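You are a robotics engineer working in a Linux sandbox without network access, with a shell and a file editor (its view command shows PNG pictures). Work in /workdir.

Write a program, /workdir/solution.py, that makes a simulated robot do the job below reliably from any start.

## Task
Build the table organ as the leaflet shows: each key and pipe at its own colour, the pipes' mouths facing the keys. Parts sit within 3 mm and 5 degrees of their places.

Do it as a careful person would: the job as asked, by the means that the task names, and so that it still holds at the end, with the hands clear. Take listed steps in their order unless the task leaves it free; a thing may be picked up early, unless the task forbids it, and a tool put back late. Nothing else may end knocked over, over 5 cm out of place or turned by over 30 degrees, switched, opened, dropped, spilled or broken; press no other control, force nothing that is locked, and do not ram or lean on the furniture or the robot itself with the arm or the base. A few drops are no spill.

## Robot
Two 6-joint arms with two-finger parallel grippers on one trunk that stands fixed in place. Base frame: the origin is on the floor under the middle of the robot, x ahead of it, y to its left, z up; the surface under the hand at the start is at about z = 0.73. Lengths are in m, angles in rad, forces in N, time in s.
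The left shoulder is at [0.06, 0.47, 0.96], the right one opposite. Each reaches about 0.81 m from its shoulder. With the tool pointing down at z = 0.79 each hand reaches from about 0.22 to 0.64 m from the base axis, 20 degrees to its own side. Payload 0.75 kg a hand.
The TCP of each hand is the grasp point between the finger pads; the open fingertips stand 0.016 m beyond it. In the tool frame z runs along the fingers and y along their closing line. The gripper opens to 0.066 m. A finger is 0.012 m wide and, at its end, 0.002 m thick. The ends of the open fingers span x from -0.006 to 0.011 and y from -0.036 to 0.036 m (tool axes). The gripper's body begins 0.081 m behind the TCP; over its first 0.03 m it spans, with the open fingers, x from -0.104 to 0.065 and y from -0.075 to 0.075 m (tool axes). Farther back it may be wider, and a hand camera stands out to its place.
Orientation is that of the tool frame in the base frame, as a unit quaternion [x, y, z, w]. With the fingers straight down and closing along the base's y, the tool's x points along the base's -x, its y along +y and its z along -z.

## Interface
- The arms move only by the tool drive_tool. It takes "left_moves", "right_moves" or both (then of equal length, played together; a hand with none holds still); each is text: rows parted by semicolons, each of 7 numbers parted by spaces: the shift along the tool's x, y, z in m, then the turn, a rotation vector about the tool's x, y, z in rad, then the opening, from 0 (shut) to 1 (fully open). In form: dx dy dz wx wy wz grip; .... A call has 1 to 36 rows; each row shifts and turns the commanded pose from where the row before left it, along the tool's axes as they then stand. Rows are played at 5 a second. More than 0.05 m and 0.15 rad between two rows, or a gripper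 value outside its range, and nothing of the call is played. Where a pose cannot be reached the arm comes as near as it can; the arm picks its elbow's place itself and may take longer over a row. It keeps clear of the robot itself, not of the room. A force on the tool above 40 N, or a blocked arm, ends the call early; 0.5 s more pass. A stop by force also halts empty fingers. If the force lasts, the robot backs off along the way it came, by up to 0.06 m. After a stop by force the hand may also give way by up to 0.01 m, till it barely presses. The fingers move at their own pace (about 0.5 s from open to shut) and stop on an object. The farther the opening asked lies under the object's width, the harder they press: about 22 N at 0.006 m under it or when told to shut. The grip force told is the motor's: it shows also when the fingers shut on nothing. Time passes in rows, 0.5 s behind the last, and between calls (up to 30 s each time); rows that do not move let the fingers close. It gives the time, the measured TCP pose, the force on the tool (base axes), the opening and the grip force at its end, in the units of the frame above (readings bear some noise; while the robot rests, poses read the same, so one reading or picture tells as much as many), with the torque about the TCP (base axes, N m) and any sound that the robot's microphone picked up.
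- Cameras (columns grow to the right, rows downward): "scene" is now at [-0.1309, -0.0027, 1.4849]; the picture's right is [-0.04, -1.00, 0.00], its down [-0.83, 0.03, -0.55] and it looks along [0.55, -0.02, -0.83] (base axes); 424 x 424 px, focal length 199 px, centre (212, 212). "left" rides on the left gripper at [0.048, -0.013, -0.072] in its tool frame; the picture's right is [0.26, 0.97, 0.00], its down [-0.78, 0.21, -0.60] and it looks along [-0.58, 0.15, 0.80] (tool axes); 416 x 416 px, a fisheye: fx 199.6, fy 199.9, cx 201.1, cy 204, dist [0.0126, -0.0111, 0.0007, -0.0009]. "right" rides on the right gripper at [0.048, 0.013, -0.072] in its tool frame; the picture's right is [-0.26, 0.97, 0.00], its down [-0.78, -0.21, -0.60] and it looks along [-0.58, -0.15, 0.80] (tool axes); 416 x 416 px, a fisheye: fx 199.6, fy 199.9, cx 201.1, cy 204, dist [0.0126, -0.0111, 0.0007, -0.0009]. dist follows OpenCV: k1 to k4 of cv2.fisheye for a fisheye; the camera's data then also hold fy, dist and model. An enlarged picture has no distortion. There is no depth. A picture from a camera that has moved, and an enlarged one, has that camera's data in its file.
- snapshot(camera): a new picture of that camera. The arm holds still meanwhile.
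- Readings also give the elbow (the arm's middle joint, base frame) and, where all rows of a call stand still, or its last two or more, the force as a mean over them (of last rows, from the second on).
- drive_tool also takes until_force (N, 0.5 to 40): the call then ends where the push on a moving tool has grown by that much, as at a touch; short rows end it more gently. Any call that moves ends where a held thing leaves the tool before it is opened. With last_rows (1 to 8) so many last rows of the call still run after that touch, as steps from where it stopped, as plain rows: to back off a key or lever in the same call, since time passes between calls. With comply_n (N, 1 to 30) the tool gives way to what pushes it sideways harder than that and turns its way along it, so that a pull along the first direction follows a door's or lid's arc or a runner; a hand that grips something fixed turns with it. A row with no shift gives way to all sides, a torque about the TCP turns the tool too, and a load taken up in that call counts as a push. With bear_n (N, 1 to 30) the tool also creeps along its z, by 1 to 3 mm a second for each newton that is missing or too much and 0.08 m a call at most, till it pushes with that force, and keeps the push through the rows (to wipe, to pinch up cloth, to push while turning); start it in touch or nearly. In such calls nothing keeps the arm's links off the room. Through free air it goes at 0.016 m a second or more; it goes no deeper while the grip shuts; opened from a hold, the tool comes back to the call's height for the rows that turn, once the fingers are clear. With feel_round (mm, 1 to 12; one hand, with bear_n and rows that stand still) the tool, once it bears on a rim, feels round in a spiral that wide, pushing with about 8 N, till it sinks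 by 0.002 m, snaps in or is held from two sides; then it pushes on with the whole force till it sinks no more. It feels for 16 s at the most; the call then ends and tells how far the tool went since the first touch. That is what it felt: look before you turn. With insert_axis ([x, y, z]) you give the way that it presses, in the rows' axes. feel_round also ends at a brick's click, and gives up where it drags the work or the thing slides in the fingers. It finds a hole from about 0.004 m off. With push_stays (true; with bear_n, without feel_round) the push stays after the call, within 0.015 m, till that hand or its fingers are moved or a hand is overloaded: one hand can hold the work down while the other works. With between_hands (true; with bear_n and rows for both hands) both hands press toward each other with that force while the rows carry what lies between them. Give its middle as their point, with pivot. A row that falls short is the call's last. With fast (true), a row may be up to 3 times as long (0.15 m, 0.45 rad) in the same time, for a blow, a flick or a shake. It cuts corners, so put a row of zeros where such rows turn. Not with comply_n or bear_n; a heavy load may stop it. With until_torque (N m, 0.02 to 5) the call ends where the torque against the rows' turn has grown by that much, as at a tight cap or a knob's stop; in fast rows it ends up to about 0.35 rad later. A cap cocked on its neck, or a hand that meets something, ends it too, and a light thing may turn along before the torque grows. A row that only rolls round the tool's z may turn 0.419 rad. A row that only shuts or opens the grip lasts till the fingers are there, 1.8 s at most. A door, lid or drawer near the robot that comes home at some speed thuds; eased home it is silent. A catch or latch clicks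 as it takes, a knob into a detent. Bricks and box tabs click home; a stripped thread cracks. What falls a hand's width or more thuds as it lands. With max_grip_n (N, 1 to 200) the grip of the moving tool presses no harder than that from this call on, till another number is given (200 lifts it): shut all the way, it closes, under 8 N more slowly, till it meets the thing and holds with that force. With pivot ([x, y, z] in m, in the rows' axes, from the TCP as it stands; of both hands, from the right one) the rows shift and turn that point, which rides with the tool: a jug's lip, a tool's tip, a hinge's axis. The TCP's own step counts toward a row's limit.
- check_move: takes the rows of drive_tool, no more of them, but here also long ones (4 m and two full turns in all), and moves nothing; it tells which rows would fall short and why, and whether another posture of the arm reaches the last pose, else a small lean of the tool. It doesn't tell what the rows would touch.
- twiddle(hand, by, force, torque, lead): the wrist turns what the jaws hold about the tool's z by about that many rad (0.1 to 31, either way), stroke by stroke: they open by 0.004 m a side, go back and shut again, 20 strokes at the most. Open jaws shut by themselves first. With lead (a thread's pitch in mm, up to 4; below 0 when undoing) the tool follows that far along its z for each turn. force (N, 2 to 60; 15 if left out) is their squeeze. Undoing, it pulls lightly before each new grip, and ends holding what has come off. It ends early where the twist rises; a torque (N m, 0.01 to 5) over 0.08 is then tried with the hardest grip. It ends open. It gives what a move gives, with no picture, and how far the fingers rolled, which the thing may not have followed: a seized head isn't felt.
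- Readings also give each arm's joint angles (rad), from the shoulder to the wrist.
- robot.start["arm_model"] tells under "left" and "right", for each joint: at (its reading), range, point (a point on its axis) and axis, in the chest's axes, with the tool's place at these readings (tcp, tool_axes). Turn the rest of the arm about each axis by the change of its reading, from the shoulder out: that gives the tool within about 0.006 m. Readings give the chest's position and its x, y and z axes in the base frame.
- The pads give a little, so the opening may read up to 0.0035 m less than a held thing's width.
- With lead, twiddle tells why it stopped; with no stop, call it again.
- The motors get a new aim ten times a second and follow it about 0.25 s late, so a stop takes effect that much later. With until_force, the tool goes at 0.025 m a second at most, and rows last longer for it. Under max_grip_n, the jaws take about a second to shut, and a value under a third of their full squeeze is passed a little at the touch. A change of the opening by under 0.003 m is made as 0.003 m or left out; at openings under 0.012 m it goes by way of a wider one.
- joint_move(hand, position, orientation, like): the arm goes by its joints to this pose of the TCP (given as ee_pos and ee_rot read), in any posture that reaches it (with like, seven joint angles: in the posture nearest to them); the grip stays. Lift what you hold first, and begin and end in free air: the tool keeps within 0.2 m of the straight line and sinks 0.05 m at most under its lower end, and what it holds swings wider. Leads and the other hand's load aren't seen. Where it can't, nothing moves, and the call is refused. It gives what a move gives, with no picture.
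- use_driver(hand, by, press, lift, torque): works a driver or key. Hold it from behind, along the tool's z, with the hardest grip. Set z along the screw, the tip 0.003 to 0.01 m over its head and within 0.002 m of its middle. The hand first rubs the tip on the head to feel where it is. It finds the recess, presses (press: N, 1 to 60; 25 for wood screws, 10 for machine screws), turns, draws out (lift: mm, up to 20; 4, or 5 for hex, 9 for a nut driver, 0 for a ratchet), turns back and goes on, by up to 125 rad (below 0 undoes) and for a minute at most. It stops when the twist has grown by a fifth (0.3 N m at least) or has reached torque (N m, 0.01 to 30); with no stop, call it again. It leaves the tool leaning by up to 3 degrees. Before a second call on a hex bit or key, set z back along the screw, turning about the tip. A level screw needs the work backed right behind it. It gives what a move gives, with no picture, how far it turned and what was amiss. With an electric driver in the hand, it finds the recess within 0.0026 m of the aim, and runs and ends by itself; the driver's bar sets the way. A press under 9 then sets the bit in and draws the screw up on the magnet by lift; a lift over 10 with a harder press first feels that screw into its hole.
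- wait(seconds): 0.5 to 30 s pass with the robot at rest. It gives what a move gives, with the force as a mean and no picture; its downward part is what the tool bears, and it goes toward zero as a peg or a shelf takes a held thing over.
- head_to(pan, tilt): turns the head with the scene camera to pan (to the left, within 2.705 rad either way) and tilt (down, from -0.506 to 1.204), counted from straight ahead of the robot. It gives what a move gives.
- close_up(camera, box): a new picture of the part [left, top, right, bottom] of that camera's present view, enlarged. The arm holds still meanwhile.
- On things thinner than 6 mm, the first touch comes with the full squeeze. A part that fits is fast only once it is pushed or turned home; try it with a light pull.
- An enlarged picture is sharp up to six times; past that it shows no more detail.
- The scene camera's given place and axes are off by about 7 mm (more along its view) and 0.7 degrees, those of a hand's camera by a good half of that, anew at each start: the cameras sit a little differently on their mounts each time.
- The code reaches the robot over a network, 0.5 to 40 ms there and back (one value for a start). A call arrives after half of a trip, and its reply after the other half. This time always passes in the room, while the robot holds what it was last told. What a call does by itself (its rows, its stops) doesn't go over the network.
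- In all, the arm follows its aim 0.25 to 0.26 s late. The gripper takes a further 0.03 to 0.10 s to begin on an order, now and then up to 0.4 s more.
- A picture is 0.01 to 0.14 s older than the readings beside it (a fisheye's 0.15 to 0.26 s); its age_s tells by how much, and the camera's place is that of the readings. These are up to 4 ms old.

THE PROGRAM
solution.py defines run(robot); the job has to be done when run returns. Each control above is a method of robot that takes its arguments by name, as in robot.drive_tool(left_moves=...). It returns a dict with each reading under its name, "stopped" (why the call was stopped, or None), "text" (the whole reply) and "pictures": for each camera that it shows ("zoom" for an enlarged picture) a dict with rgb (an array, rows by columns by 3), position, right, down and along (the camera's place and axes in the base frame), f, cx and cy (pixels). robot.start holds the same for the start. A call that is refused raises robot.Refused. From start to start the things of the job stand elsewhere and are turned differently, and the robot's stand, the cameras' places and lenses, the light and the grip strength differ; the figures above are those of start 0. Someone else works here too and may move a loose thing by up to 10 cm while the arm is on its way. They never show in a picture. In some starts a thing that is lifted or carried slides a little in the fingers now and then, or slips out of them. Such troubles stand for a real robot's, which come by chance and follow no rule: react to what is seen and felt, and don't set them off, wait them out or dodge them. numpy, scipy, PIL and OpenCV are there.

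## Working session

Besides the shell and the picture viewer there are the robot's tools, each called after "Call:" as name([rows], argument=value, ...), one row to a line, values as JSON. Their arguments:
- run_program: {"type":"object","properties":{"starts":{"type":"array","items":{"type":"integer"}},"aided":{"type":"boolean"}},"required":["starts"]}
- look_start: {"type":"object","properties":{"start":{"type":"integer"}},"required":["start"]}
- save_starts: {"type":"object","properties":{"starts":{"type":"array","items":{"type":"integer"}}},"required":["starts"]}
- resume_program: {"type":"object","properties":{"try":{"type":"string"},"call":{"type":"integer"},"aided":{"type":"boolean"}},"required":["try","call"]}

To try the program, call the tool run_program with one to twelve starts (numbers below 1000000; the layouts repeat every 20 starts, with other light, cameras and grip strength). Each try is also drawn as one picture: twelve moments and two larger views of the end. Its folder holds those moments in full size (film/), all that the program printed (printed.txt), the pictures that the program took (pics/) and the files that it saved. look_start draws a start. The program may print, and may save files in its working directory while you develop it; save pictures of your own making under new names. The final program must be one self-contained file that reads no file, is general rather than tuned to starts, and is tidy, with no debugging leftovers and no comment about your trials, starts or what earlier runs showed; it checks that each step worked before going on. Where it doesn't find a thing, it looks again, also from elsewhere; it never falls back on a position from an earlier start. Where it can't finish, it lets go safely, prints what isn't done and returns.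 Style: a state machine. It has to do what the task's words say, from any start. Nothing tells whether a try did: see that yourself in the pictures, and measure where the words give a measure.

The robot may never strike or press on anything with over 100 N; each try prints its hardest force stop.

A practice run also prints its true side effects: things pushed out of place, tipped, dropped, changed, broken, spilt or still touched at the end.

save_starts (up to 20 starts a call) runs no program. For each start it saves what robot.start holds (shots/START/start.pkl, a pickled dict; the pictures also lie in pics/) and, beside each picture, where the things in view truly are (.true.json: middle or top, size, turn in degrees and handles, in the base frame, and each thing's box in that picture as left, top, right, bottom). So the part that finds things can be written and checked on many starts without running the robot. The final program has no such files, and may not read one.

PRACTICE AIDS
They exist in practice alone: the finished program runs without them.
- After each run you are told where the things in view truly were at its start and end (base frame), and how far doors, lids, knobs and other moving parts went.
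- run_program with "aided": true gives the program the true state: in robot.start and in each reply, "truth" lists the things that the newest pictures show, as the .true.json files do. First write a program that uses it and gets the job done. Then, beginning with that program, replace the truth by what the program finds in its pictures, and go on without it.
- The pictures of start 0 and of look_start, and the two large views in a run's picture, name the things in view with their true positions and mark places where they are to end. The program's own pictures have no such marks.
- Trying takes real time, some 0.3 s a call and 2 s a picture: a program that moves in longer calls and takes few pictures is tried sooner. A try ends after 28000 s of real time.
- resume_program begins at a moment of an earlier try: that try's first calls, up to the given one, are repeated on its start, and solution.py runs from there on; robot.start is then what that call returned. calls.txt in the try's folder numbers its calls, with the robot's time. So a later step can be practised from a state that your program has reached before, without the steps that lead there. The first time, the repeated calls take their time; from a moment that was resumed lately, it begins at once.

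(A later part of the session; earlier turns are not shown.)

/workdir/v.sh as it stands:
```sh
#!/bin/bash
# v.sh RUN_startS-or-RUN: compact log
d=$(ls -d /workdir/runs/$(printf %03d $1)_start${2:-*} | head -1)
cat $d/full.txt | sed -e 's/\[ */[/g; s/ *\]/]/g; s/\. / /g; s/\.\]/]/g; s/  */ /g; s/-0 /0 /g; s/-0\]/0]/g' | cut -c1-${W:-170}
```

```bash
cd /workdir && cat parts/60_planning.py
```

```text
# ---------------------------------------------------------------- planning

STAND_OFFS = (0.05, 0.08)
HOVER = 0.022
PICK_GAPS = (0.016, 0.011, 0.007)
RELEASE_GAPS = (0.014, 0.009, 0.005)
SWAP_GAP = 0.014
SWAP_COST = 1.1
BODIES_APART = 0.15
DETOUR_COST = 3.0
NO_WAY = (np.inf, None, [])
KEEP_BONUS = 0.5
UPWARD_EXITS = [(0, 0, 0.05), (-0.04, 0, 0.17)]
SIDEWAYS_EXITS = [(0.08, 0, 0.03), (-0.08, 0, 0.03), (0, 0.08, 0.03), (0, -0.08, 0.03)]
LEAST_OUTREACH = 0.09
PARKING = (0.25, 0.62, 1.12)
FREE_TABLE = ((0.27, -0.55), (0.72, 0.55))
EASY_ENOUGH = 2.2
PULLS = np.arange(0.02, 0.25, 0.02)
PULL_SPARE = 0.03
WALL_GAP = 0.007
CHEST_GYRATION = 0.15


def strain(q):
    """How awkward a posture is: a stretched elbow, a straight wrist, a joint near its limit."""
    tight = np.maximum(0, np.maximum(q - HIGHEST, LOWEST - q) + 0.2)
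    return 5 * max(0, 0.95 - q[2]) ** 2 + 12 * max(0, 0.55 - abs(q[4])) ** 2 + 8 * (tight ** 2).sum()


def posture_for(side, poses, slack=0.0):
    """The least strained joint angles for a row of nearby poses, with their strain; or None."""
    best = None
    rows = [postures(side, poses[0])]
    if not any(allowed(q, slack * RESERVE) for q in rows[0]):
        return None
    rows += [postures(side, T) for T in poses[1:]]
    for qs in zip(*rows):
        if all(allowed(q, slack * RESERVE) and abs(q[4]) > 0.25 - 0.1 * slack and np.abs(q - qs[0]).max() < 0.8 + slack / 2
               and outreach(q) > LEAST_OUTREACH for q in qs):
            cost = max(strain(q) for q in qs)
            if best is None or cost < best[0]:
                best = cost, qs
    return best


def backed(T, distance):
    return T @ shift(z=-distance)


class Hold:
    """An arm's grasp of a part that is at the pose T. Postures: at the part, backed off from it, and raised with it."""

    def __init__(self, arm, grasp, T, qs=(), gap=SWAP_GAP, stand_off=STAND_OFFS[0], cost=0.0):
        self.arm, self.grasp, self.T, self.qs = arm, grasp, T, qs
        self.gap, self.stand_off, self.cost = gap, stand_off, cost


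def holds(arms, grasps, T, obstacles, gaps, lift, slack=0.0):
    """The ways in which the arms can hold a part at T, come and go, and raise it by lift. slack is the share of the margins given up."""
    found, keep = [], 1 - slack
    for grasp in grasps:
        tool = T @ grasp.T
        able = [arm for arm in arms if any(allowed(q, slack * RESERVE) for q in postures(arm.side, tool))]
        fingers = finger_points(grasp.width + gaps[0])
        stand_off = able and next((d for d in STAND_OFFS if obstacles.clearance(apply(backed(tool, d), fingers), 0.01) > 0.007 * keep), 0)
        if not stand_off:
            continue
        leeways = [obstacles.clearance(apply(tool, finger_track(grasp.width + gap, stand_off)), min(gap / 2, 0.005)) for gap in gaps]
        widest = int(np.argmax(leeways))
        for arm in able if leeways[widest] > (0.4 - 2 * slack) * MM else ():
            best = posture_for(arm.side, [tool, backed(tool, stand_off), raised(tool, lift)], slack)
            room = best and min(arm_room(arm.side, q, HAND_POINTS, obstacles, 0.025) for q in best[1])
            if best and room > 0.006 * keep:
                tightness = (1 - room / 0.025) ** 2 + 2 * (1 - leeways[widest] / 0.005) ** 2 + 0.1 * widest + 10 * (stand_off - STAND_OFFS[0])
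                found.append(Hold(arm, grasp, T, best[1], gaps[widest], stand_off, best[0] + tightness + grasp.cost / 2))
    return sorted(found, key=lambda h: h.cost)


def careful(found, pipes):
    """Holds, the best first. A pipe that the fingers brush stays leaning, so it costs much to come near one."""
    for hold in found:
        fingers = np.vstack([finger_points(hold.grasp.width + gap) for gap in (0, hold.gap)])
        hold.cost += 16 * (1 - max(0, pipes.clearance(apply(hold.T @ hold.grasp.T, fingers), 0.0075)) / 0.0075) ** 2
    return sorted(found, key=lambda h: h.cost)


def room_between(given, taken):
    """The clearance of two hands on one part, also as each of them comes or goes."""
    relative = inv(given.T) @ taken.T
    closed = HAND_BODY.grown(0.012) + finger_boxes(given.width + SWAP_GAP)
    points = np.vstack([finger_points(taken.width + SWAP_GAP), HAND_POINTS])
    return min(closed.clearance(apply(T, points), 0.03) for T in (relative, backed(relative, 0.03), shift(z=0.03) @ relative))


def can_meet(given, taken):
    return np.linalg.norm(given.body - taken.body) > BODIES_APART and room_between(given, taken) > 0.014


def built(parts, chest_T):
    """The solids of parts in their places."""
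    return sum((part.shape.boxes.moved(chest_T @ part.homes[0]) for part in parts), Boxes())


def lift_for(part):
    return 0.055 if part.kind == "pipe" else 0.045


def trailed(T, handle, step):
    """The pose of the chest at T after a point of it has been drawn by step over the table."""
    for _ in range(8):
        lever = T[:3, :3] @ handle
        turn = np.cross(lever, step / 8)[2] / (lever @ lever + CHEST_GYRATION ** 2)
        T = shift(*step / 8) @ T @ flat(*handle, turn) @ shift(*-handle)
    return T


class Planner:
    """Chooses grasps, hand-overs and paths."""

    def __init__(self, scene):
        self.scene = scene
        self.rng = np.random.default_rng(1)
        self.lenses = {side: View(scene.robot.start["pictures"][side], scene.white[side]) for side in SIDES}

    def still(self, *but):
        return self.scene.obstacles(*self.scene.arms, *but)

    def pipes(self, *but):
        return sum((p.boxes() for p in self.scene.parts if p.kind == "pipe" and p not in but), Boxes())

    def picks(self, part, *but, T=None):
        T = part.T if T is None else T
        grasps = part.grasps + (part.spare if tilt_of(T) > 30 * DEG else [])
        return careful(holds(self.scene.arms, grasps, T, self.still(part, *but), PICK_GAPS, lift_for(part)), self.pipes(part, *but))

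    def lying_in(self, room, *but):
        """The loose parts that reach into some boxes."""
        return [p for p in self.scene.loose()[1:-1] if p not in but and p.T is not None and room.clearance(apply(p.T, p.surface)) < 0.015]

    def blocker(self, part):
        """A loose part that keeps the hands from this one, or None."""
        if self.picks(part):
            return None
        return next((other for other in self.lying_in(part.boxes().grown(0.04), part) if self.picks(part, other)), None)

    def places(self, part, arms, grasps, slack=0.0, more_pipes=Boxes()):
        obstacles = self.still(part) + more_pipes
        found = [hold for home in part.homes for hold in
                 holds(arms, grasps, self.scene.chest.T @ home, obstacles, RELEASE_GAPS, part.depth + HOVER, slack)]
        for hold in found:
            hold.cost += np.log1p((self.blur(part, hold) / MM) ** 2)
        return careful(found, self.pipes(part) + more_pipes)

    def first_pipe(self, pipes):
        """Which of some pipes to set in first: the first of the order that is easiest as a whole."""
        scene = self.scene

        @cache
        def effort(pipe, before):
            near = scene.by_distance(pipe.T[:3, 3])[0]
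            places = self.places(pipe, scene.arms, pipe.square, more_pipes=built(before, scene.chest.T))
            neighbours = sum(apart(p.homes[0], pipe.homes[0])[0] < 0.04 for p in scene.parts if p in before or p.seat is not None)
            return min((hold.cost + SWAP_COST * (hold.arm is not near) for hold in places), default=100) + 1.5 * (neighbours > 1)

        return min(permutations(pipes), key=lambda order: sum(effort(p, frozenset(order[:k])) ** 2 for k, p in enumerate(order)))[0]

    def blur(self, part, hold):
        """How badly the hand's camera can tell where the held part's feet are on the chest."""
        side, chest = hold.arm.side, self.scene.chest
        tool = inv(CAMERA_MOUNTS[side])
        held = tool @ inv(hold.grasp.T)
        base = held @ inv(raised(hold.T, part.depth)) @ chest.T
        fingers = finger_boxes(hold.grasp.width).moved(tool)
        cov = 0
        for shape, T, prior, cover in ((part.shape, held, carried(IN_HAND, inv(hold.grasp.T)), fingers),
                                       (self.scene.shape_of(chest), base, carried(HAND_ERROR, base), fingers + part.shape.boxes.moved(held))):
            line = Outline(self.lenses[side], shape, T, cover, spacing=9.0)
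            J = edge_jacobian(self.lenses[side], line, T) * np.sqrt(line.weight * (line.inner != line.outer))[:, None]
            cov += carried(np.linalg.inv(J.T @ J + np.linalg.inv(prior)), inv(T) @ held)
        return max(np.sqrt(np.trace(carried(cov, shift(*foot))[:2, :2])) for foot in part.feet)

    def swap(self, part, giver, given, taker, taken):
        """Where two arms can hold a part at once with these grasps: the giver's and the taker's Hold, or None."""
        if not can_meet(given, taken):
            return None
        middle = (given.T[:3, 3] + taken.T[:3, 3]) / 2
        inward = [np.array([0.3, 0.8 * SIDES[arm.side], -0.5]) for arm in (giver, taker)]
        facing = Rotation.align_vectors(inward + [X], [given.T[:3, 2], taken.T[:3, 2], given.T[:3, 0]], (1, 1, 0.01))[0]
        obstacles, found = self.still(part), []
        for _ in range(60):
            R = (Rotation.from_rotvec(self.rng.normal(0, (0.3, 0.7, 0.3))) * facing).as_matrix()
            T = pose(R, self.rng.uniform((0.32, -0.12, 0.93), (0.45, 0.12, 1.12)) - R @ middle)
            both = [posture_for(arm.side, [T @ g.T, backed(T @ g.T, 0.06)]) for arm, g in ((giver, given), (taker, taken))]
            if None not in both:
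                found.append((both[0][0] + both[1][0] + 3 * (apply(T, middle)[2] - 0.93), T, both[0][1], both[1][1]))
        for cost, T, mine, theirs in sorted(found, key=lambda f: f[0])[:12]:
            limbs = arm_boxes(giver.side, mine[0], given.width).only(slice(-2, None)) + HAND_BODY.grown(-0.005).moved(T @ given.T)
            if (obstacles.clearance(apply(T, part.surface)) > 0.035
                    and all(arm_room(giver.side, q, HAND_POINTS, obstacles, 0.04) > 0.035 for q in mine)
                    and all(arm_room(taker.side, q, HAND_POINTS, obstacles + limbs, 0.04) > 0.035 for q in theirs)):
                cost += 1 - room_between(given, taken) / 0.03 + taken.cost / 2
                return Hold(giver, given, T, mine, cost=cost / 2), Hold(taker, taken, T, theirs)
        return None

    def swap_toward(self, part, starts, ends):
        """The cheapest way from a start to an end on the other arm: its cost, the start and the hand-over; or None."""
        pairs = [(a.cost + b.cost, a, b) for a in starts for b in ends if a.arm is not b.arm]
        best = None
        for cost, a, b in sorted(pairs, key=lambda pair: pair[0]):
            if best and cost + SWAP_COST > best[0] - 0.5:
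                break
            meeting = self.swap(part, a.arm, a.grasp, b.arm, b.grasp)
            if meeting and (best is None or cost + SWAP_COST + meeting[0].cost < best[0]):
                best = cost + SWAP_COST + meeting[0].cost, a, meeting
        return best

    def round_trip(self, part, start, ends):
        """Like swap_toward, by way of the other hand, for the ends on the same arm as the start."""
        arm, helper = start.arm, self.scene.other(start.arm)
        ends, grasps = [end for end in ends if end.arm is arm][:12], part.square + (part.spare if part.kind == "pipe" else [])
        vias = [Hold(helper, grasp, part.T, cost=grasp.cost / 4) for grasp in grasps if can_meet(start.grasp, grasp)]
        for _ in range(4):
            back = self.swap_toward(part, vias, ends)
            if not back:
                break
            meeting = self.swap(part, arm, start.grasp, helper, back[1].grasp)
            if meeting:
                return start.cost + back[0] + meeting[0].cost + SWAP_COST, start, meeting
            vias.remove(back[1])
        return None

    def cheapest(self, part, starts, ends, best):
        """The cost, the start and the first hand-over of a way to one of the ends that beats the best one so far; else that one."""
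        if ends and best[0] > starts[0].cost + ends[0].cost + SWAP_COST:
            best = min(best, self.swap_toward(part, starts, ends) or NO_WAY, key=lambda way: way[0])
        if ends and best[0] > starts[0].cost + ends[0].cost + 2 * SWAP_COST + 1:
            best = min(best, self.round_trip(part, starts[0], ends) or NO_WAY, key=lambda way: way[0])
        return best

    def best_start(self, part, picks, places):
        """The square pick from which a part gets to one of the places most easily, or None."""
        square = [pick for pick in picks if not pick.grasp.leans]
        direct = [(a.cost + b.cost, a, [b]) for a in square for b in places if a.arm is b.arm and a.grasp is b.grasp]
        return self.cheapest(part, square, places, min(direct + [NO_WAY], key=lambda way: way[0]))[1] if square else None

    def first_hold(self, part):
        """How to pick a part up. If no good grasp leads to its place, it is taken as it comes, to be laid down anew."""
        picks, places = self.picks(part), self.places(part, self.scene.arms, part.square)
        if not picks or not places:
            raise Trouble(f"no hand can reach {'the place of ' if picks else ''}the {part.name}")
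        easiest = next((pick for pick in picks if not pick.grasp.leans), None)
        if not easiest or easiest.cost > picks[0].cost + 2 * SWAP_COST:
            return picks[0]
        start = self.best_start(part, picks, places)
        return start if start and start.cost < easiest.cost + DETOUR_COST else easiest

    def next_holds(self, arm):
        """For a held part: its Hold at its place, or the two Holds of a hand-over (perhaps the first of two), or none."""
        part = arm.part
        now = Hold(arm, Grasp(arm.grasp, arm.width, arm.planned.cost), part.T)
        direct = [(hold.cost - KEEP_BONUS, now, [hold]) for hold in self.places(part, [arm], [now.grasp], slack=0.5)]
        best = (direct + [NO_WAY])[0]
        return (best if best[0] < SWAP_COST else self.cheapest(part, [now], self.places(part, self.scene.arms, part.square), best))[2]

    def free_spots(self, arm, part, grasp, keep_clear):
        """Holds that set a part down between level fingers, as near to a way of resting as the grasp allows."""
        obstacles = self.still(part) + keep_clear
        others, eye = obstacles.only(slice(1, None)), inv(self.scene.head.T)
        cover = self.scene.solids(part, *self.scene.arms).moved(eye)
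        ways = [(part.falls, lean) for lean in (0, 25, 50)] if part.kind == "pipe" else [(part.rests, 0), (part.falls, 0)]
        for rests, lean in ways:
            found = []
            for _ in range(8000):
                if len(found) == 40:
                    break
                yaw, spin = self.rng.uniform(-np.pi, np.pi, 2)
                R = Rz(yaw) @ Rx(lean * DEG) @ Rz(spin) @ rests[self.rng.integers(len(rests))].T[:3, :3]
                T = pose(R, (*self.rng.uniform(*FREE_TABLE), TABLE - (part.surface @ R[2]).min()))
                points = apply(T, part.surface)
                on_table = (points[:, :2] > FREE_TABLE[0]).all() and (points[:, :2] < FREE_TABLE[1]).all()
                if (on_table and abs(R[2] @ grasp.T[:3, 1]) < 0.3 and others.clearance(points) > 0.015
                        and cover.hide(apply(eye, points)).mean() < 0.1):
                    found += holds([arm], [grasp], T, obstacles, PICK_GAPS[:1], lift_for(part))
            if found:
                return sorted(found, key=lambda h: h.cost + apart(h.T, part.T)[0] - 30 * others.clearance(apply(h.T, part.surface)))
        return []

    def resting_place(self, arm, keep_clear):
        """A Hold that sets the held part down, if possible so that it can be taken to its place from there."""
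        part = arm.part
        spots = self.free_spots(arm, part, Grasp(arm.grasp, arm.width), keep_clear)
        if not spots:
            raise Trouble(f"there is no room to put the {part.name} down")
        places = self.places(part, self.scene.arms, part.square)
        hopeful = (spot for spot in spots[:20] if places and self.best_start(part, self.picks(part, T=spot.T), places))
        return next(hopeful, spots[0])

    def aside_hold(self, part, keep_clear):
        """How to pick a part up so that it can be set down elsewhere."""
        picks = self.picks(part)
        options = [(pick.cost + spot.cost + 10 * tilt_of(spot.T), pick)
                   for arm in self.scene.arms for pick in [p for p in picks if p.arm is arm][:3]
                   for spot in self.free_spots(arm, part, pick.grasp.square, keep_clear)[:1]]
        if not options:
            raise Trouble(f"the {part.name} can't be moved out of the way")
        return min(options, key=lambda option: option[0])[1]

    def within_reach(self, chest_T):
        """Whether the parts still to come can be set in with the chest at chest_T. Worked out by taking the organ apart."""
        scene, rest = self.scene, list(self.scene.parts)
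        fixed = self.still(scene.chest, *rest) + scene.chest.shape.boxes.moved(chest_T)

        def easy(part):
            others = [p for p in rest if p is not part]
            around = fixed + built(others, chest_T) + self.pipes(*rest)
            pipes = built([p for p in others if p.kind == "pipe"], chest_T)
            return any(hold.cost < EASY_ENOUGH for home in part.homes for grasp in part.square for hold in
                       careful(holds(scene.arms, [grasp], chest_T @ home, around, RELEASE_GAPS, part.depth + HOVER), pipes))

        while rest:
            last = next((p for p in rest[::-1] if p.step == rest[-1].step and (p.seat is not None or easy(p))), None)
            if not last:
                return False
            rest.remove(last)
        return True

    def wall_holds(self, arms, grasps, T):
        sunk = self.scene.chest.shape.boxes.moved(raised(T, -0.012))
        return holds(arms, grasps, T, self.still(*self.scene.loose()[:-1]) + sunk, (WALL_GAP,), 0.0)

    def pull(self):
        """The chest's Holds at both ends of the shortest pull that brings all places within reach, or else nearest; or None."""
        scene, chest = self.scene, self.scene.chest
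        fixed, rim = self.still(chest, *scene.parts), chest.surface[np.abs(chest.surface[:, 2] + 0.02) < 0.015]
        starts, best = self.wall_holds(scene.arms, wall_grasps(), chest.T), None
        for distance in PULLS:
            options = []
            for start, swing in product(starts, (0, -20, 20)):
                handle, line = apply(start.grasp.T, FINGERTIP), Rz(swing * DEG) @ -X
                goal = trailed(chest.T, handle, (distance + PULL_SPARE) * line)
                points = apply(goal, rim)
                if points[:, 0].min() > DECK_SHADOW and fixed.clearance(points) > 0.012:
                    options += [(start.cost + end.cost + abs(swing) / 40, start, end, trailed(chest.T, handle, distance * line))
                                for end in self.wall_holds([start.arm], [start.grasp], goal) if np.abs(end.qs[0] - start.qs[0]).max() < 1.3]
            for cost, start, end, T in sorted(options, key=lambda option: option[0])[:12]:
                if self.within_reach(T):
                    return start, end
                farthest = apply(T, rim)[:, 0].max() + 0.02 * cost + 0.1 * distance
                if best is None or farthest < best[0]:
                    best = farthest, start, end
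        return best and best[1:]

    def route(self, arm, goal, widening=0.12):
        """Joint angles by which an arm and its load get to goal with a berth that widens away from both ends."""
        obstacles, points, start = self.scene.obstacles(arm, arm.part), arm.points(), arm.q
        ends = [(q, arm_room(arm.side, q, points, obstacles, 0.04)) for q in (start, goal)]
        least_outreach = min(LEAST_OUTREACH, outreach(start)) - 0.01
        lever = np.linalg.norm(points + HAND * Z, axis=1).max()
        sweep = np.array([0.4 + lever, 0.4 + lever, FOREARM + lever, lever, lever, np.linalg.norm(points[:, :2], axis=1).max()])

        def length(path):
            return (np.abs(np.diff(path, axis=0)) @ sweep).sum()

        def spare(q):
            needed = min(0.03, *(min(room, 0.6 * room) + widening * length([q, end]) - 1e-4 for end, room in ends))
            return min(arm_room(arm.side, q, points, obstacles, 0.055) - needed, outreach(q) - least_outreach)

        def free(a, b):
            if any(spare(a + t * (b - a)) < 0 for t in (1, 0.5, 0.25, 0.75)):
                return False
            t = 0.0
            while t < 1 and (room := spare(a + t * (b - a))) >= 0:
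                t += (room + 0.008) / (length([a, b]) + 1e-6)
            return t >= 1

        def exits(q):
            T, chest = tool_at(arm.side, q), self.scene.chest.T
            steps = UPWARD_EXITS + [Rz(0 if chest is None else yaw_of(chest)) @ step for step in SIDEWAYS_EXITS]
            poses = [backed(T, 0.07), raised(backed(T, 0.05), 0.08)] + [shift(*step) @ T for step in steps]
            vias = [v for P in poses for v in postures(arm.side, P) if allowed(v, RESERVE / 2) and np.abs(v - q).max() < 1.2]
            return [[]] + [[v] for v in vias if abs(v[4]) > STRAIGHT_WRIST and free(q, v)]

        if ends[1][1] < -0.004:
            raise Trouble(f"something is where the {arm.side} arm is to go")
        if free(start, goal):
            return [goal]
        outs, ins = [[start] + e for e in exits(start)], [e + [goal] for e in exits(goal)]
        for a, b in sorted(((a, b) for a in outs for b in ins), key=lambda p: length(p[0] + p[1])):
            if free(a[-1], b[0]):
                return a[1:] + b
        for attempt in range(150):
            via = start + self.rng.uniform(0.1, 0.9, 6) * (goal - start) + self.rng.normal(0, 0.15 + attempt / 200, 6)
            via = partway(start, np.clip(via - (0, 0.3, 0, 0, 0, 0), LOWEST + (0, 0, 0.5, 0, 0, 0), HIGHEST), 1)
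            a = next((a for a in outs[::-1] if free(a[-1], via)), None)
            b = a and next((b for b in ins[::-1] if free(via, b[0])), None)
            if b:
                return a[1:] + [via] + b
        if widening > 0.01:
            return self.route(arm, goal, widening / 4)
        raise Trouble(f"the {arm.side} arm finds no free way")

    def viewpoint(self, arm, target, tilt, distance, roll=0, swing=0):
        """A free posture from which a hand's camera sees a point beside the fingers, or None."""
        heading = np.arctan2(*(target - shoulder_of(arm.side))[1::-1]) + swing * DEG
        obstacles = self.scene.obstacles(arm)
        for more_tilt, farther in ((0, 0), (12, 0), (0, 0.05), (12, 0.05), (24, 0.05), (12, 0.11), (24, 0.11), (36, 0.11)):
            R = Rz(heading) @ Ry(-(tilt + more_tilt) * DEG) @ DOWN @ Rz(roll * DEG)
            eye = target - (distance + farther) * R @ (-0.3, 0, 0.95)
            best = posture_for(arm.side, [pose(R, eye - R @ arm.mount[:3, 3])])
            if best and arm_room(arm.side, best[1][0], arm.points(), obstacles, 0.05) > 0.045:
                return best[1][0]
        return None

    def calibration_postures(self, arm):
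        """Postures from which a hand's camera sees much of the chest, each unlike the ones before it."""
        chest, view, found = self.scene.chest, copy(self.lenses[arm.side]), []
        for x, tilt, roll, swing in product((-0.09, 0, 0.09), (10, 35), (0, 75, 150, -80), (-30, 0, 30)):
            q = self.viewpoint(arm, apply(chest.T, x * X), tilt, 0.19, roll, swing)
            if q is not None:
                view.T = tool_at(arm.side, q) @ arm.mount
                found.append((q, self.scene.showing(view, chest) * np.exp(-2 * strain(q))))
        chosen = []
        while found and len(chosen) < 8:
            novelty = [min((np.linalg.norm((q - c) * (2, 2, 2, 1, 1.5, 0.35)) for c in chosen), default=1) for q, _ in found]
            chosen.append(found.pop(np.argmax(np.multiply(novelty, [worth for _, worth in found])))[0])
        return chosen
```

```bash
cd /workdir && ./v.sh 30 93 | grep -n "" | sed -n '/red pipe:/,$p' | cut -c1-170 | head -120
```

```text
153:[905 890s] red pipe: left tip[0 0 151] z[0.6 0 -0.8] x[-0.8 0 -0.6] q[0.2 0.5 1.5 0.6 0.8 -1.1] gap16 cost0.28
154: closed [920] w25.1 off [0.5 0.6 0.6 0.1 -0.1 -0.1]
155: next [923] left tip[1 0 151] z[0.6 0 -0.8] x[-0.8 0 -0.6] q[0.6 0.7 1 0.6 1.2 -1.2] gap14 cost0.75
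156: 929 [0 -3.4 60.5] [0.2 -3.1 60.5] rot [-0.6 0.5 -0.4] 0.99 0.91 0.93 0.82 
157: 933 [-1.4 -0.5 51] [-1.3 -0.5 51] rot [0.1 0.2 0.3] 0.78 0.76 0.87 0.87 
158: 938 [-0.8 1.7 45.2] [-0.7 1.6 45.2] rot [0.2 0 -0.2] 0.98 0.90 0.80 0.84 
159: 943 [-0.2 -0.3 46.5] [-0.2 -0.3 46.5] rot [0 0 -0.3] 0.98 0.85 0.91 0.82 
160: nofit 947 chest 0.49 62
161: 947 [0.9 4.9 11.3] [0.9 4.4 11.3] rot [0.9 0 0.2] 0.80 0.80 0.49 0.79 
162:Setback: the red pipe doesn't go in.
163: next [948] left tip[1 0 151] z[0.6 0 -0.8] x[-0.8 0 -0.6] q[0.6 0.7 1 0.6 1.1 -1.2] gap14 cost2.01
164: 952 [-0.2 -4.7 62.1] [0 -4.1 62.1] rot [-1.1 0.4 0.1] 0.60 0.90 0.88 0.69 
165: 956 [0.3 -0.6 49.6] [0.3 -0.5 49.6] rot [-0.1 0.1 0] 0.78 0.78 0.88 0.73 
166: 960 [1.1 3.1 46.3] [1.1 2.3 46.3] rot [1.5 0 0.1] 0.59 0.94 0.80 0.87 
167: 965 [0.4 -0.6 44.7] [0.5 -0.4 44.7] rot [-0.4 0 0.1] 0.60 0.86 0.84 0.84 
168: 969 [1.1 0.3 6.4] [0.8 0.2 6.4] rot [0.3 -0.6 0] 0.72 0.71 0.65 0.70 
169: nofit 973 chest 0.41 44
170: onchest 973 red pipe None 0.70/104 0.41/44 BAD
171: onchest 979 red pipe [0.7 1.3 14.4 0.3 0.8 0.5] 0.70/102 0.85/125 BAD
172:Setback: the red pipe doesn't sit right.
173:survey [982] missing [] chest [459.24 -60.11] -90.5
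174:[985 965s] red pipe: left tip[0 0 195] z[0.9 0 -0.4] x[0.4 0 0.9] q[0.4 0.6 1.3 1.2 1.1 1.5] gap16 cost0.48
175: closed [999] w25.1 off [0 0.1 0.1 -0.1 0.2 -0.1]
176: next [1002] left tip[0 0 195] z[0.9 0 -0.4] x[0.4 0 0.9] q[0.4 0.6 1.3 1.3 1.1 1.4] gap14 cost0.93
177: 1007 [1.8 -2.8 64.6] [1.8 -2.9 64.6] rot [0.2 0.1 -0.1] 0.60 0.90 0.66 0.81 
178: 1011 [-1 -0.3 47.3] [-1 -0.4 47.3] rot [0.1 0.1 0.4] 0.61 0.91 0.69 0.83 
179: 1016 [-0.9 0 44.4] [-0.8 0 44.4] rot [0 0.1 -0.1] 0.61 0.92 0.72 0.84 
180: 1020 [-0.4 1.4 13.5] [-0.2 1.6 13.5] rot [-0.3 0.4 0.8] 0.61 0.91 0.67 0.87 
181:Setback: the red pipe doesn't go in.
182: next [1021] left tip[0 0 195] z[0.9 0 -0.4] x[0.4 0 0.9] q[0.4 0.6 1.3 1.3 1.1 1.4] gap14 cost2.17
183: 1025 [-2 -3.3 63.7] [-1.7 -3.1 63.7] rot [-0.4 0.5 0] 0.61 0.92 0.71 0.70 
184: 1030 [-1.4 0.8 49.1] [-1.2 0.7 49.1] rot [0.1 0.3 0.3] 0.61 0.92 0.75 0.81 
185: 1035 [0.2 -0.2 44.3] [0.1 -0.1 44.3] rot [-0.1 -0.1 0] 0.61 0.89 0.68 0.85 
186: 1039 [-0.1 1 13.3] [0 1.2 13.3] rot [-0.4 0.2 1] 0.62 0.92 0.60 0.86 
187:Setback: the red pipe doesn't go in.
188: next [1040] left tip[0 0 195] z[0.9 0 -0.4] x[0.4 0 0.9] q[0.4 0.6 1.3 1.3 1.1 1.3] gap14 cost3.42
189: 1044 [-0.7 -2.8 63.4] [-0.6 -2.7 63.4] rot [-0.2 0.2 0.8] 0.60 0.90 0.77 0.77 
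190: 1049 [-0.2 0.1 48.9] [-0.1 0 48.9] rot [0.2 0.2 -0.1] 0.60 0.93 0.69 0.88 
191: 1053 [-0.9 1.1 45.3] [-0.8 1 45.3] rot [0.2 0.2 0.5] 0.61 0.92 0.75 0.86 
192: 1057 [-0.1 1.2 13.8] [0 1.1 13.8] rot [0 0.3 0.4] 0.62 0.90 0.55 0.87 
193:Setback: the red pipe doesn't go in.
194: set down [1066] [363.66 437.69 804.77]
195:survey [1073] missing [] chest [459.28 -60.04] -90.4
196: onchest 1074 key rail [0.2 -0.3 -0.2 0.1 0 0] 0.87/188 0.85/196 
197: nofit 1074 orange pipe 0.55 76
198: onchest 1074 orange pipe [0.1 -1 1.8 -9.2 -1.8 -0.8] 0.55/76 0.76/106 BAD
199: nofit 1074 yellow pipe 0.58 75
200: onchest 1074 yellow pipe [0.4 -1.2 2.6 -8.7 -1 0.7] 0.58/75 0.86/117 BAD
201: nofit 1074 green pipe 0.50 63
202: onchest 1074 green pipe [-0.1 -0.6 2.8 -8.5 -0.9 1.1] 0.50/63 0.80/104 BAD
203:Setback: the orange pipe doesn't sit right.
204:survey [1077] missing [] chest [459.24 -60.08] -90.4
205:[1080 1069s] orange pipe: left tip[0 0 178] z[0.9 0 -0.4] x[0.4 0 0.9] q[0.4 0.8 1 1.2 1.2 1.6] gap16 cost1.02
206: closed [1094] w24.1 off [0.1 -0.7 -1.5 0.4 -0.1 -0.3]
207: next [1097] left tip[-1 0 179] z[0.9 0 -0.4] x[0.4 0 0.9] q[0.5 0.7 1.2 1.3 1 1.4] gap14 cost0.92
208: 1102 [-1 -3.6 63.3] [-0.8 -3.6 63.3] rot [0 0.5 0.2] 0.59 0.89 0.91 0.88 
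209: 1106 [1.5 0.2 49.5] [1.3 0.3 49.5] rot [-0.1 -0.3 0.8] 0.59 0.89 0.89 0.87 
210: 1111 [-0.1 0.7 46.5] [0 0.6 46.5] rot [0.2 0 -0.1] 0.60 0.89 0.85 0.74 
211: 1115 [0.4 1.4 12.3] [0.3 1.5 12.3] rot [-0.2 -0.1 0.1] 0.60 0.87 0.78 0.78 
212:Setback: the orange pipe doesn't go in.
213: next [1116] left tip[0 0 178] z[0.9 0 -0.4] x[0.4 0 0.9] q[0.5 0.7 1.2 1.3 1 1.4] gap14 cost2.28
214: 1120 [0.2 -1.8 63.6] [0.2 -1.8 63.6] rot [0 0 0.3] 0.59 0.89 0.93 0.86 
215: 1124 [0.2 0.4 49.5] [0.2 0.3 49.5] rot [0.1 0 0] 0.59 0.88 0.86 0.81 
216: 1128 [-0.1 0.1 45.6] [-0.1 0.2 45.6] rot [-0.1 -0.1 0.1] 0.59 0.86 0.85 0.75 
217: 1132 [0.3 1.2 12.3] [0.2 1.4 12.3] rot [-0.3 -0.2 0.6] 0.85 0.85 0.78 0.84 
218:Setback: the orange pipe doesn't go in.
219: next [1133] left tip[0 0 178] z[0.9 0 -0.4] x[0.4 0 0.9] q[0.5 0.7 1.3 1.3 1 1.4] gap14 cost3.65
220: 1137 [-0.4 1.3 63.1] [-0.4 1.3 63.1] rot [0 -0.1 0] 0.98 0.89 0.94 0.79 
221: 1142 [0.4 0.6 48.9] [0.4 0.6 48.9] rot [0 0 0] 0.98 0.92 0.95 0.76 
222: 1146 [0.3 0.1 44.4] [0.2 0.1 44.4] rot [0 -0.1 -0.2] 0.98 0.93 0.98 0.77 
223: 1150 [0 1 0.5] [-0.2 0.9 0.5] rot [0.1 -0.4 0.1] 0.98 0.89 0.96 0.69 
224: onchest 1154 orange pipe [-0.2 0 0.3 0.1 0.1 -0.4] 0.83/110 0.83/109 
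225: onchest 1160 key rail [0.2 -0.2 -0.1 0.1 0 0] 0.85/184 0.83/191 
226: onchest 1160 orange pipe [0.1 0.2 0.2 -0.2 0 1] 0.83/114 0.83/113 
227: onchest 1160 yellow pipe [0 0.2 0.1 -0.2 -2.5 1.5] 0.85/109 0.84/109 BAD
228: onchest 1160 green pipe [-0.1 0.1 0 0 -2 1] 0.82/102 0.83/103 BAD
229:Setback: the yellow pipe doesn't sit right.
230:survey [1163] missing [] chest [458.83 -59.99] -90.5
231:[1166 1161s] yellow pipe: right tip[0 0 162] z[-0.8 0 -0.6] x[0.6 0 -0.8] q[0.6 0.8 0.9 0.8 1.1 -1.2] gap16 cost3.07
232: nofit 1173 yellow pipe 0.46 39
233:Setback: the yellow pipe isn't where it was.
234:survey [1183] missing [] chest [458.86 -59.99] -90.5
235:[1186 1183s] yellow pipe: right tip[0 0 162] z[-0.8 0 -0.6] x[0.6 0 -0.8] q[0.6 0.8 0.9 0.8 1.1 -1.2] gap16 cost4.13
236: nofit 1193 yellow pipe 0.40 40
237:Setback: the yellow pipe isn't where it was.
238:survey [1203] missing [] chest [458.85 -60] -90.5
239:[1206 1203s] yellow pipe: right tip[0 0 162] z[-0.8 0 -0.6] x[0.6 0 -0.8] q[0.6 0.8 0.9 0.8 1.1 -1.2] gap16 cost5.34
240: nofit 1213 yellow pipe 0.49 41
241:Setback: the yellow pipe isn't where it was.
242:survey [1223] missing [] chest [458.85 -59.97] -90.5
243:[1226 1222s] yellow pipe: right tip[0 0 162] z[-0.8 0 -0.6] x[0.6 0 -0.8] q[0.6 0.8 0.9 0.8 1.1 -1.2] gap16 cost6.41
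244: nofit 1234 yellow pipe 0.37 40
245:Setback: the yellow pipe isn't where it was.
246:survey [1244] missing [] chest [458.82 -60] -90.5
247: onchest 1245 key rail [0.2 -0.2 -0.1 0.1 0 0] 0.90/193 0.88/204 
248: onchest 1245 orange pipe [-0.1 0.1 0.1 -0.2 0 -0.2] 0.83/114 0.83/113 
249: onchest 1245 green pipe [-0.1 0.1 0.1 0 -2 1] 0.82/102 0.84/104 BAD
250:Setback: the green pipe doesn't sit right.
251:survey [1248] missing [] chest [458.83 -59.99] -90.5
252:[1251 1244s] green pipe: right tip[0 0 135] z[-0.8 0 -0.6] x[-0.6 0 0.8] q[0.5 0.7 1.2 0.9 1 1.7] gap16 cost0.36
253: closed [1267] w22.4 off [0.1 -0.5 0.5 0.5 0 0]
254: next [1270] right tip[-1 0 134] z[-0.8 0 -0.6] x[-0.6 0 0.8] q[0.5 0.7 1.2 0.9 1 1.7] gap14 cost0.92
255: 1274 [-3.1 2.6 63.1] [-2.6 2.7 63.1] rot [-0.3 1 -0.2] 0.97 0.88 0.97 0.83 
256: 1279 [0 2.8 50] [0.2 2.7 50] rot [0.1 0.2 -0.3] 0.97 0.86 0.98 0.81 
257: 1284 [-0.2 2.1 47.7] [-0.1 2 47.7] rot [0.2 0.3 -0.1] 0.97 0.86 0.98 0.80 
258: 1289 [-0.7 0.7 45.9] [-0.7 0.7 45.9] rot [0 0.1 0] 0.81 0.81 0.99 0.78 
259: 1293 [0.5 0.2 0] [0.5 0.1 0] rot [0.1 -0.1 0.2] 0.97 0.90 0.96 0.83 
260: onchest 1297 green pipe [-0.2 0.1 0.3 -0.6 -1.3 -0.6] 0.69/85 0.77/95 
261: onchest 1303 key rail [0.2 -0.2 -0.1 0.1 0 0] 0.88/188 0.89/206 
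262: onchest 1303 orange pipe [0 0.2 0.2 -0.1 -0.1 0] 0.84/115 0.83/113 
263: onchest 1303 green pipe [0 0.1 0.1 -0.5 -1.2 0.1] 0.81/101 0.82/103 
264:[1306 1295s] teal pipe: left tip[0 0 140] z[0.3 0 -0.9] x[0.9 0 0.3] q[0.3 0.4 1.7 0.4 0.9 2] gap16 cost0.09
265: closed [1321] w21.8 off [-0.5 0 0.8 -0.3 0 -0.1]
266: next [1324] left tip[0 0 138] z[0.3 0 -0.9] x[0.9 0 0.3] q[0.9 0.6 2.1 -0.3 -1.2 1.8] gap14 cost0.47 | right tip[0 0 100] z[-0.8 0 -0.6] x[-0.6 0 0.8] q[1.3 0.6 1.7 
267: closed [1347] w21.8 off [0.6 -0.1 -0.5 0.5 -0.4 -0.2]
268: next [1355] right tip[0 0 101] z[-0.8 0 -0.6] x[-0.6 0 0.8] q[0.5 0.7 1.3 1 0.9 1.5] gap14 cost0.64
269: 1366 [-0.7 0.5 61.9] [-0.8 0.3 61.9] rot [0.4 -0.1 -0.2] 0.82 0.84 0.97 0.78 
270: 1370 [-0.8 -0.5 49.9] [-0.9 -0.6 49.9] rot [0.3 -0.2 0.2] 0.75 0.76 0.97 0.84 
271: 1374 [0 -0.1 44.8] [0 -0.2 44.8] rot [0.2 -0.1 0.4] 0.78 0.80 0.97 0.78 
272: 1378 [-0.6 0.4 0.3] [-0.5 0.2 0.3] rot [0.3 0.1 0.5] 0.77 0.76 0.97 0.83 
```

```bash
cd /workdir && cat v.sh show.py t28.py; ls runs/030_start93 | head; ls runs/030_start93/film
```

```text
#!/bin/bash
# v.sh RUN_startS-or-RUN: compact log
d=$(ls -d /workdir/runs/$(printf %03d $1)_start${2:-*} | head -1)
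cat $d/full.txt | sed -e 's/\[ */[/g; s/ *\]/]/g; s/\. / /g; s/\.\]/]/g; s/  */ /g; s/-0 /0 /g; s/-0\]/0]/g' | cut -c1-${W:-170}
exec(open('lib.py').read())
import os
_a=sys.argv[1].split('.'); run=sorted(glob.glob('runs/%03d_start%s'%(int(_a[0]),_a[1] if len(_a)>1 else '*')))[0]; L=pickle.load(open(run+'/log.pkl','rb'))
TH={t.name:t for t in make_parts()+[make_chest()]}
_pc=[int(l.split()[0]) for l in open(run+'/calls.txt') if l.split()[-1] in('snapshot','close_up')]
_pf=[f for f in sorted(glob.glob(run+'/pics/*.png'),key=lambda f:int(os.path.basename(f).split('_')[0])) if not os.path.basename(f).startswith('000')]
assert len(_pc)==len(_pf),(len(_pc),len(_pf))
def picfile(n): return _pf[_pc.index(n)]
def viewof(n):
    f=picfile(n); cam=os.path.basename(f)[:-4].split('_')[1]; cam='scene' if cam=='zoom' else cam
    return View(loadpic(f),L['fits'][0]['white'][cam])
if __name__=='__main__':
    ims=[];names=[]
    for n in map(int,sys.argv[2].split(',')):
        v=viewof(n); F=[f for f in L['fits'] if f['pic']==n]; s=832/v.image.shape[0]
        ims.append(overlay(v,[(TH[f['name']].shape,f['T'],Boxes(*f['cover'])) for f in F],s)); names.append('%d '%n+' '.join('%s %.2f'%(f['name'][:7],f['share']) for f in F))
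    c=int(sys.argv[3]) if len(sys.argv)>3 else min(3,len(ims))
    save('tmp/show.png',grid(ims,c,min(832,1500//c),names))
# t28.py RUN.START part from to : the part's pose on the chest in each head picture
import sys; ARG=sys.argv[:]; exec(open('show.py').read().rsplit("if __name__",1)[0])
p=[t for n,t in TH.items() if n.startswith(ARG[2].replace('_',' '))][0]; seen=set()
for f in L['fits']:
    if f['name']=='chest' and f['ok'] and int(ARG[3])<=f['pic']<=int(ARG[4]) and f['pic'] not in seen and ('zoom' in picfile(f['pic']) or len(ARG)>5):
        seen.add(f['pic']); v=viewof(f['pic']); H=p.homes[0]
        if v.image.shape[0]<300: continue
        done={g['name'] for g in L['fits'] if g['pic']<f['pic'] and hasattr(TH.get(g['name']),'homes') and np.linalg.norm((inv(f['T'])@inv(f['cam'])@g['cam']@g['T'])[:3,3]-TH[g['name']].homes[0][:3,3])<.004} if 1 else 0
        cover=Boxes(*f['cover'])+built([TH[n] for n in done if n!=p.name],f['T'])+TH['chest'].shape.boxes.moved(f['T'])
        r=locate(v,p.shape,f['T']@H,STUCK[p.kind],cover)
        print(f['pic'],picfile(f['pic']).split('_')[-1][:4],(to_twist(inv(f['T']@H)@r.T)/np.r_[[MM]*3,[DEG]*3]).round(1),'%.2f/%d'%(r.share,r.found))
calls.txt
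film
film.png
full.txt
log.pkl
pics
printed.txt
solution.py
00_0s.png
01_48s.png
02_95s.png
03_155s.png
04_238s.png
05_367s.png
06_591s.png
07_728s.png
08_896s.png
09_1104s.png
10_1361s.png
11_1658s.png
```

```bash
cd /workdir && sed -n '1126,1133p' runs/030_start93/calls.txt | cut -c1-200; python show.py 30.93 1131,1132,1149,1150 2
```

```text
1126 1124.8 s wait
1127 1124.8 s close_up
1128 1125.7 s snapshot
1129 1130.4 s drive_tool
1130 1131.4 s wait
1131 1131.5 s close_up
1132 1132.4 s snapshot
1133 1136.4 s drive_tool
```

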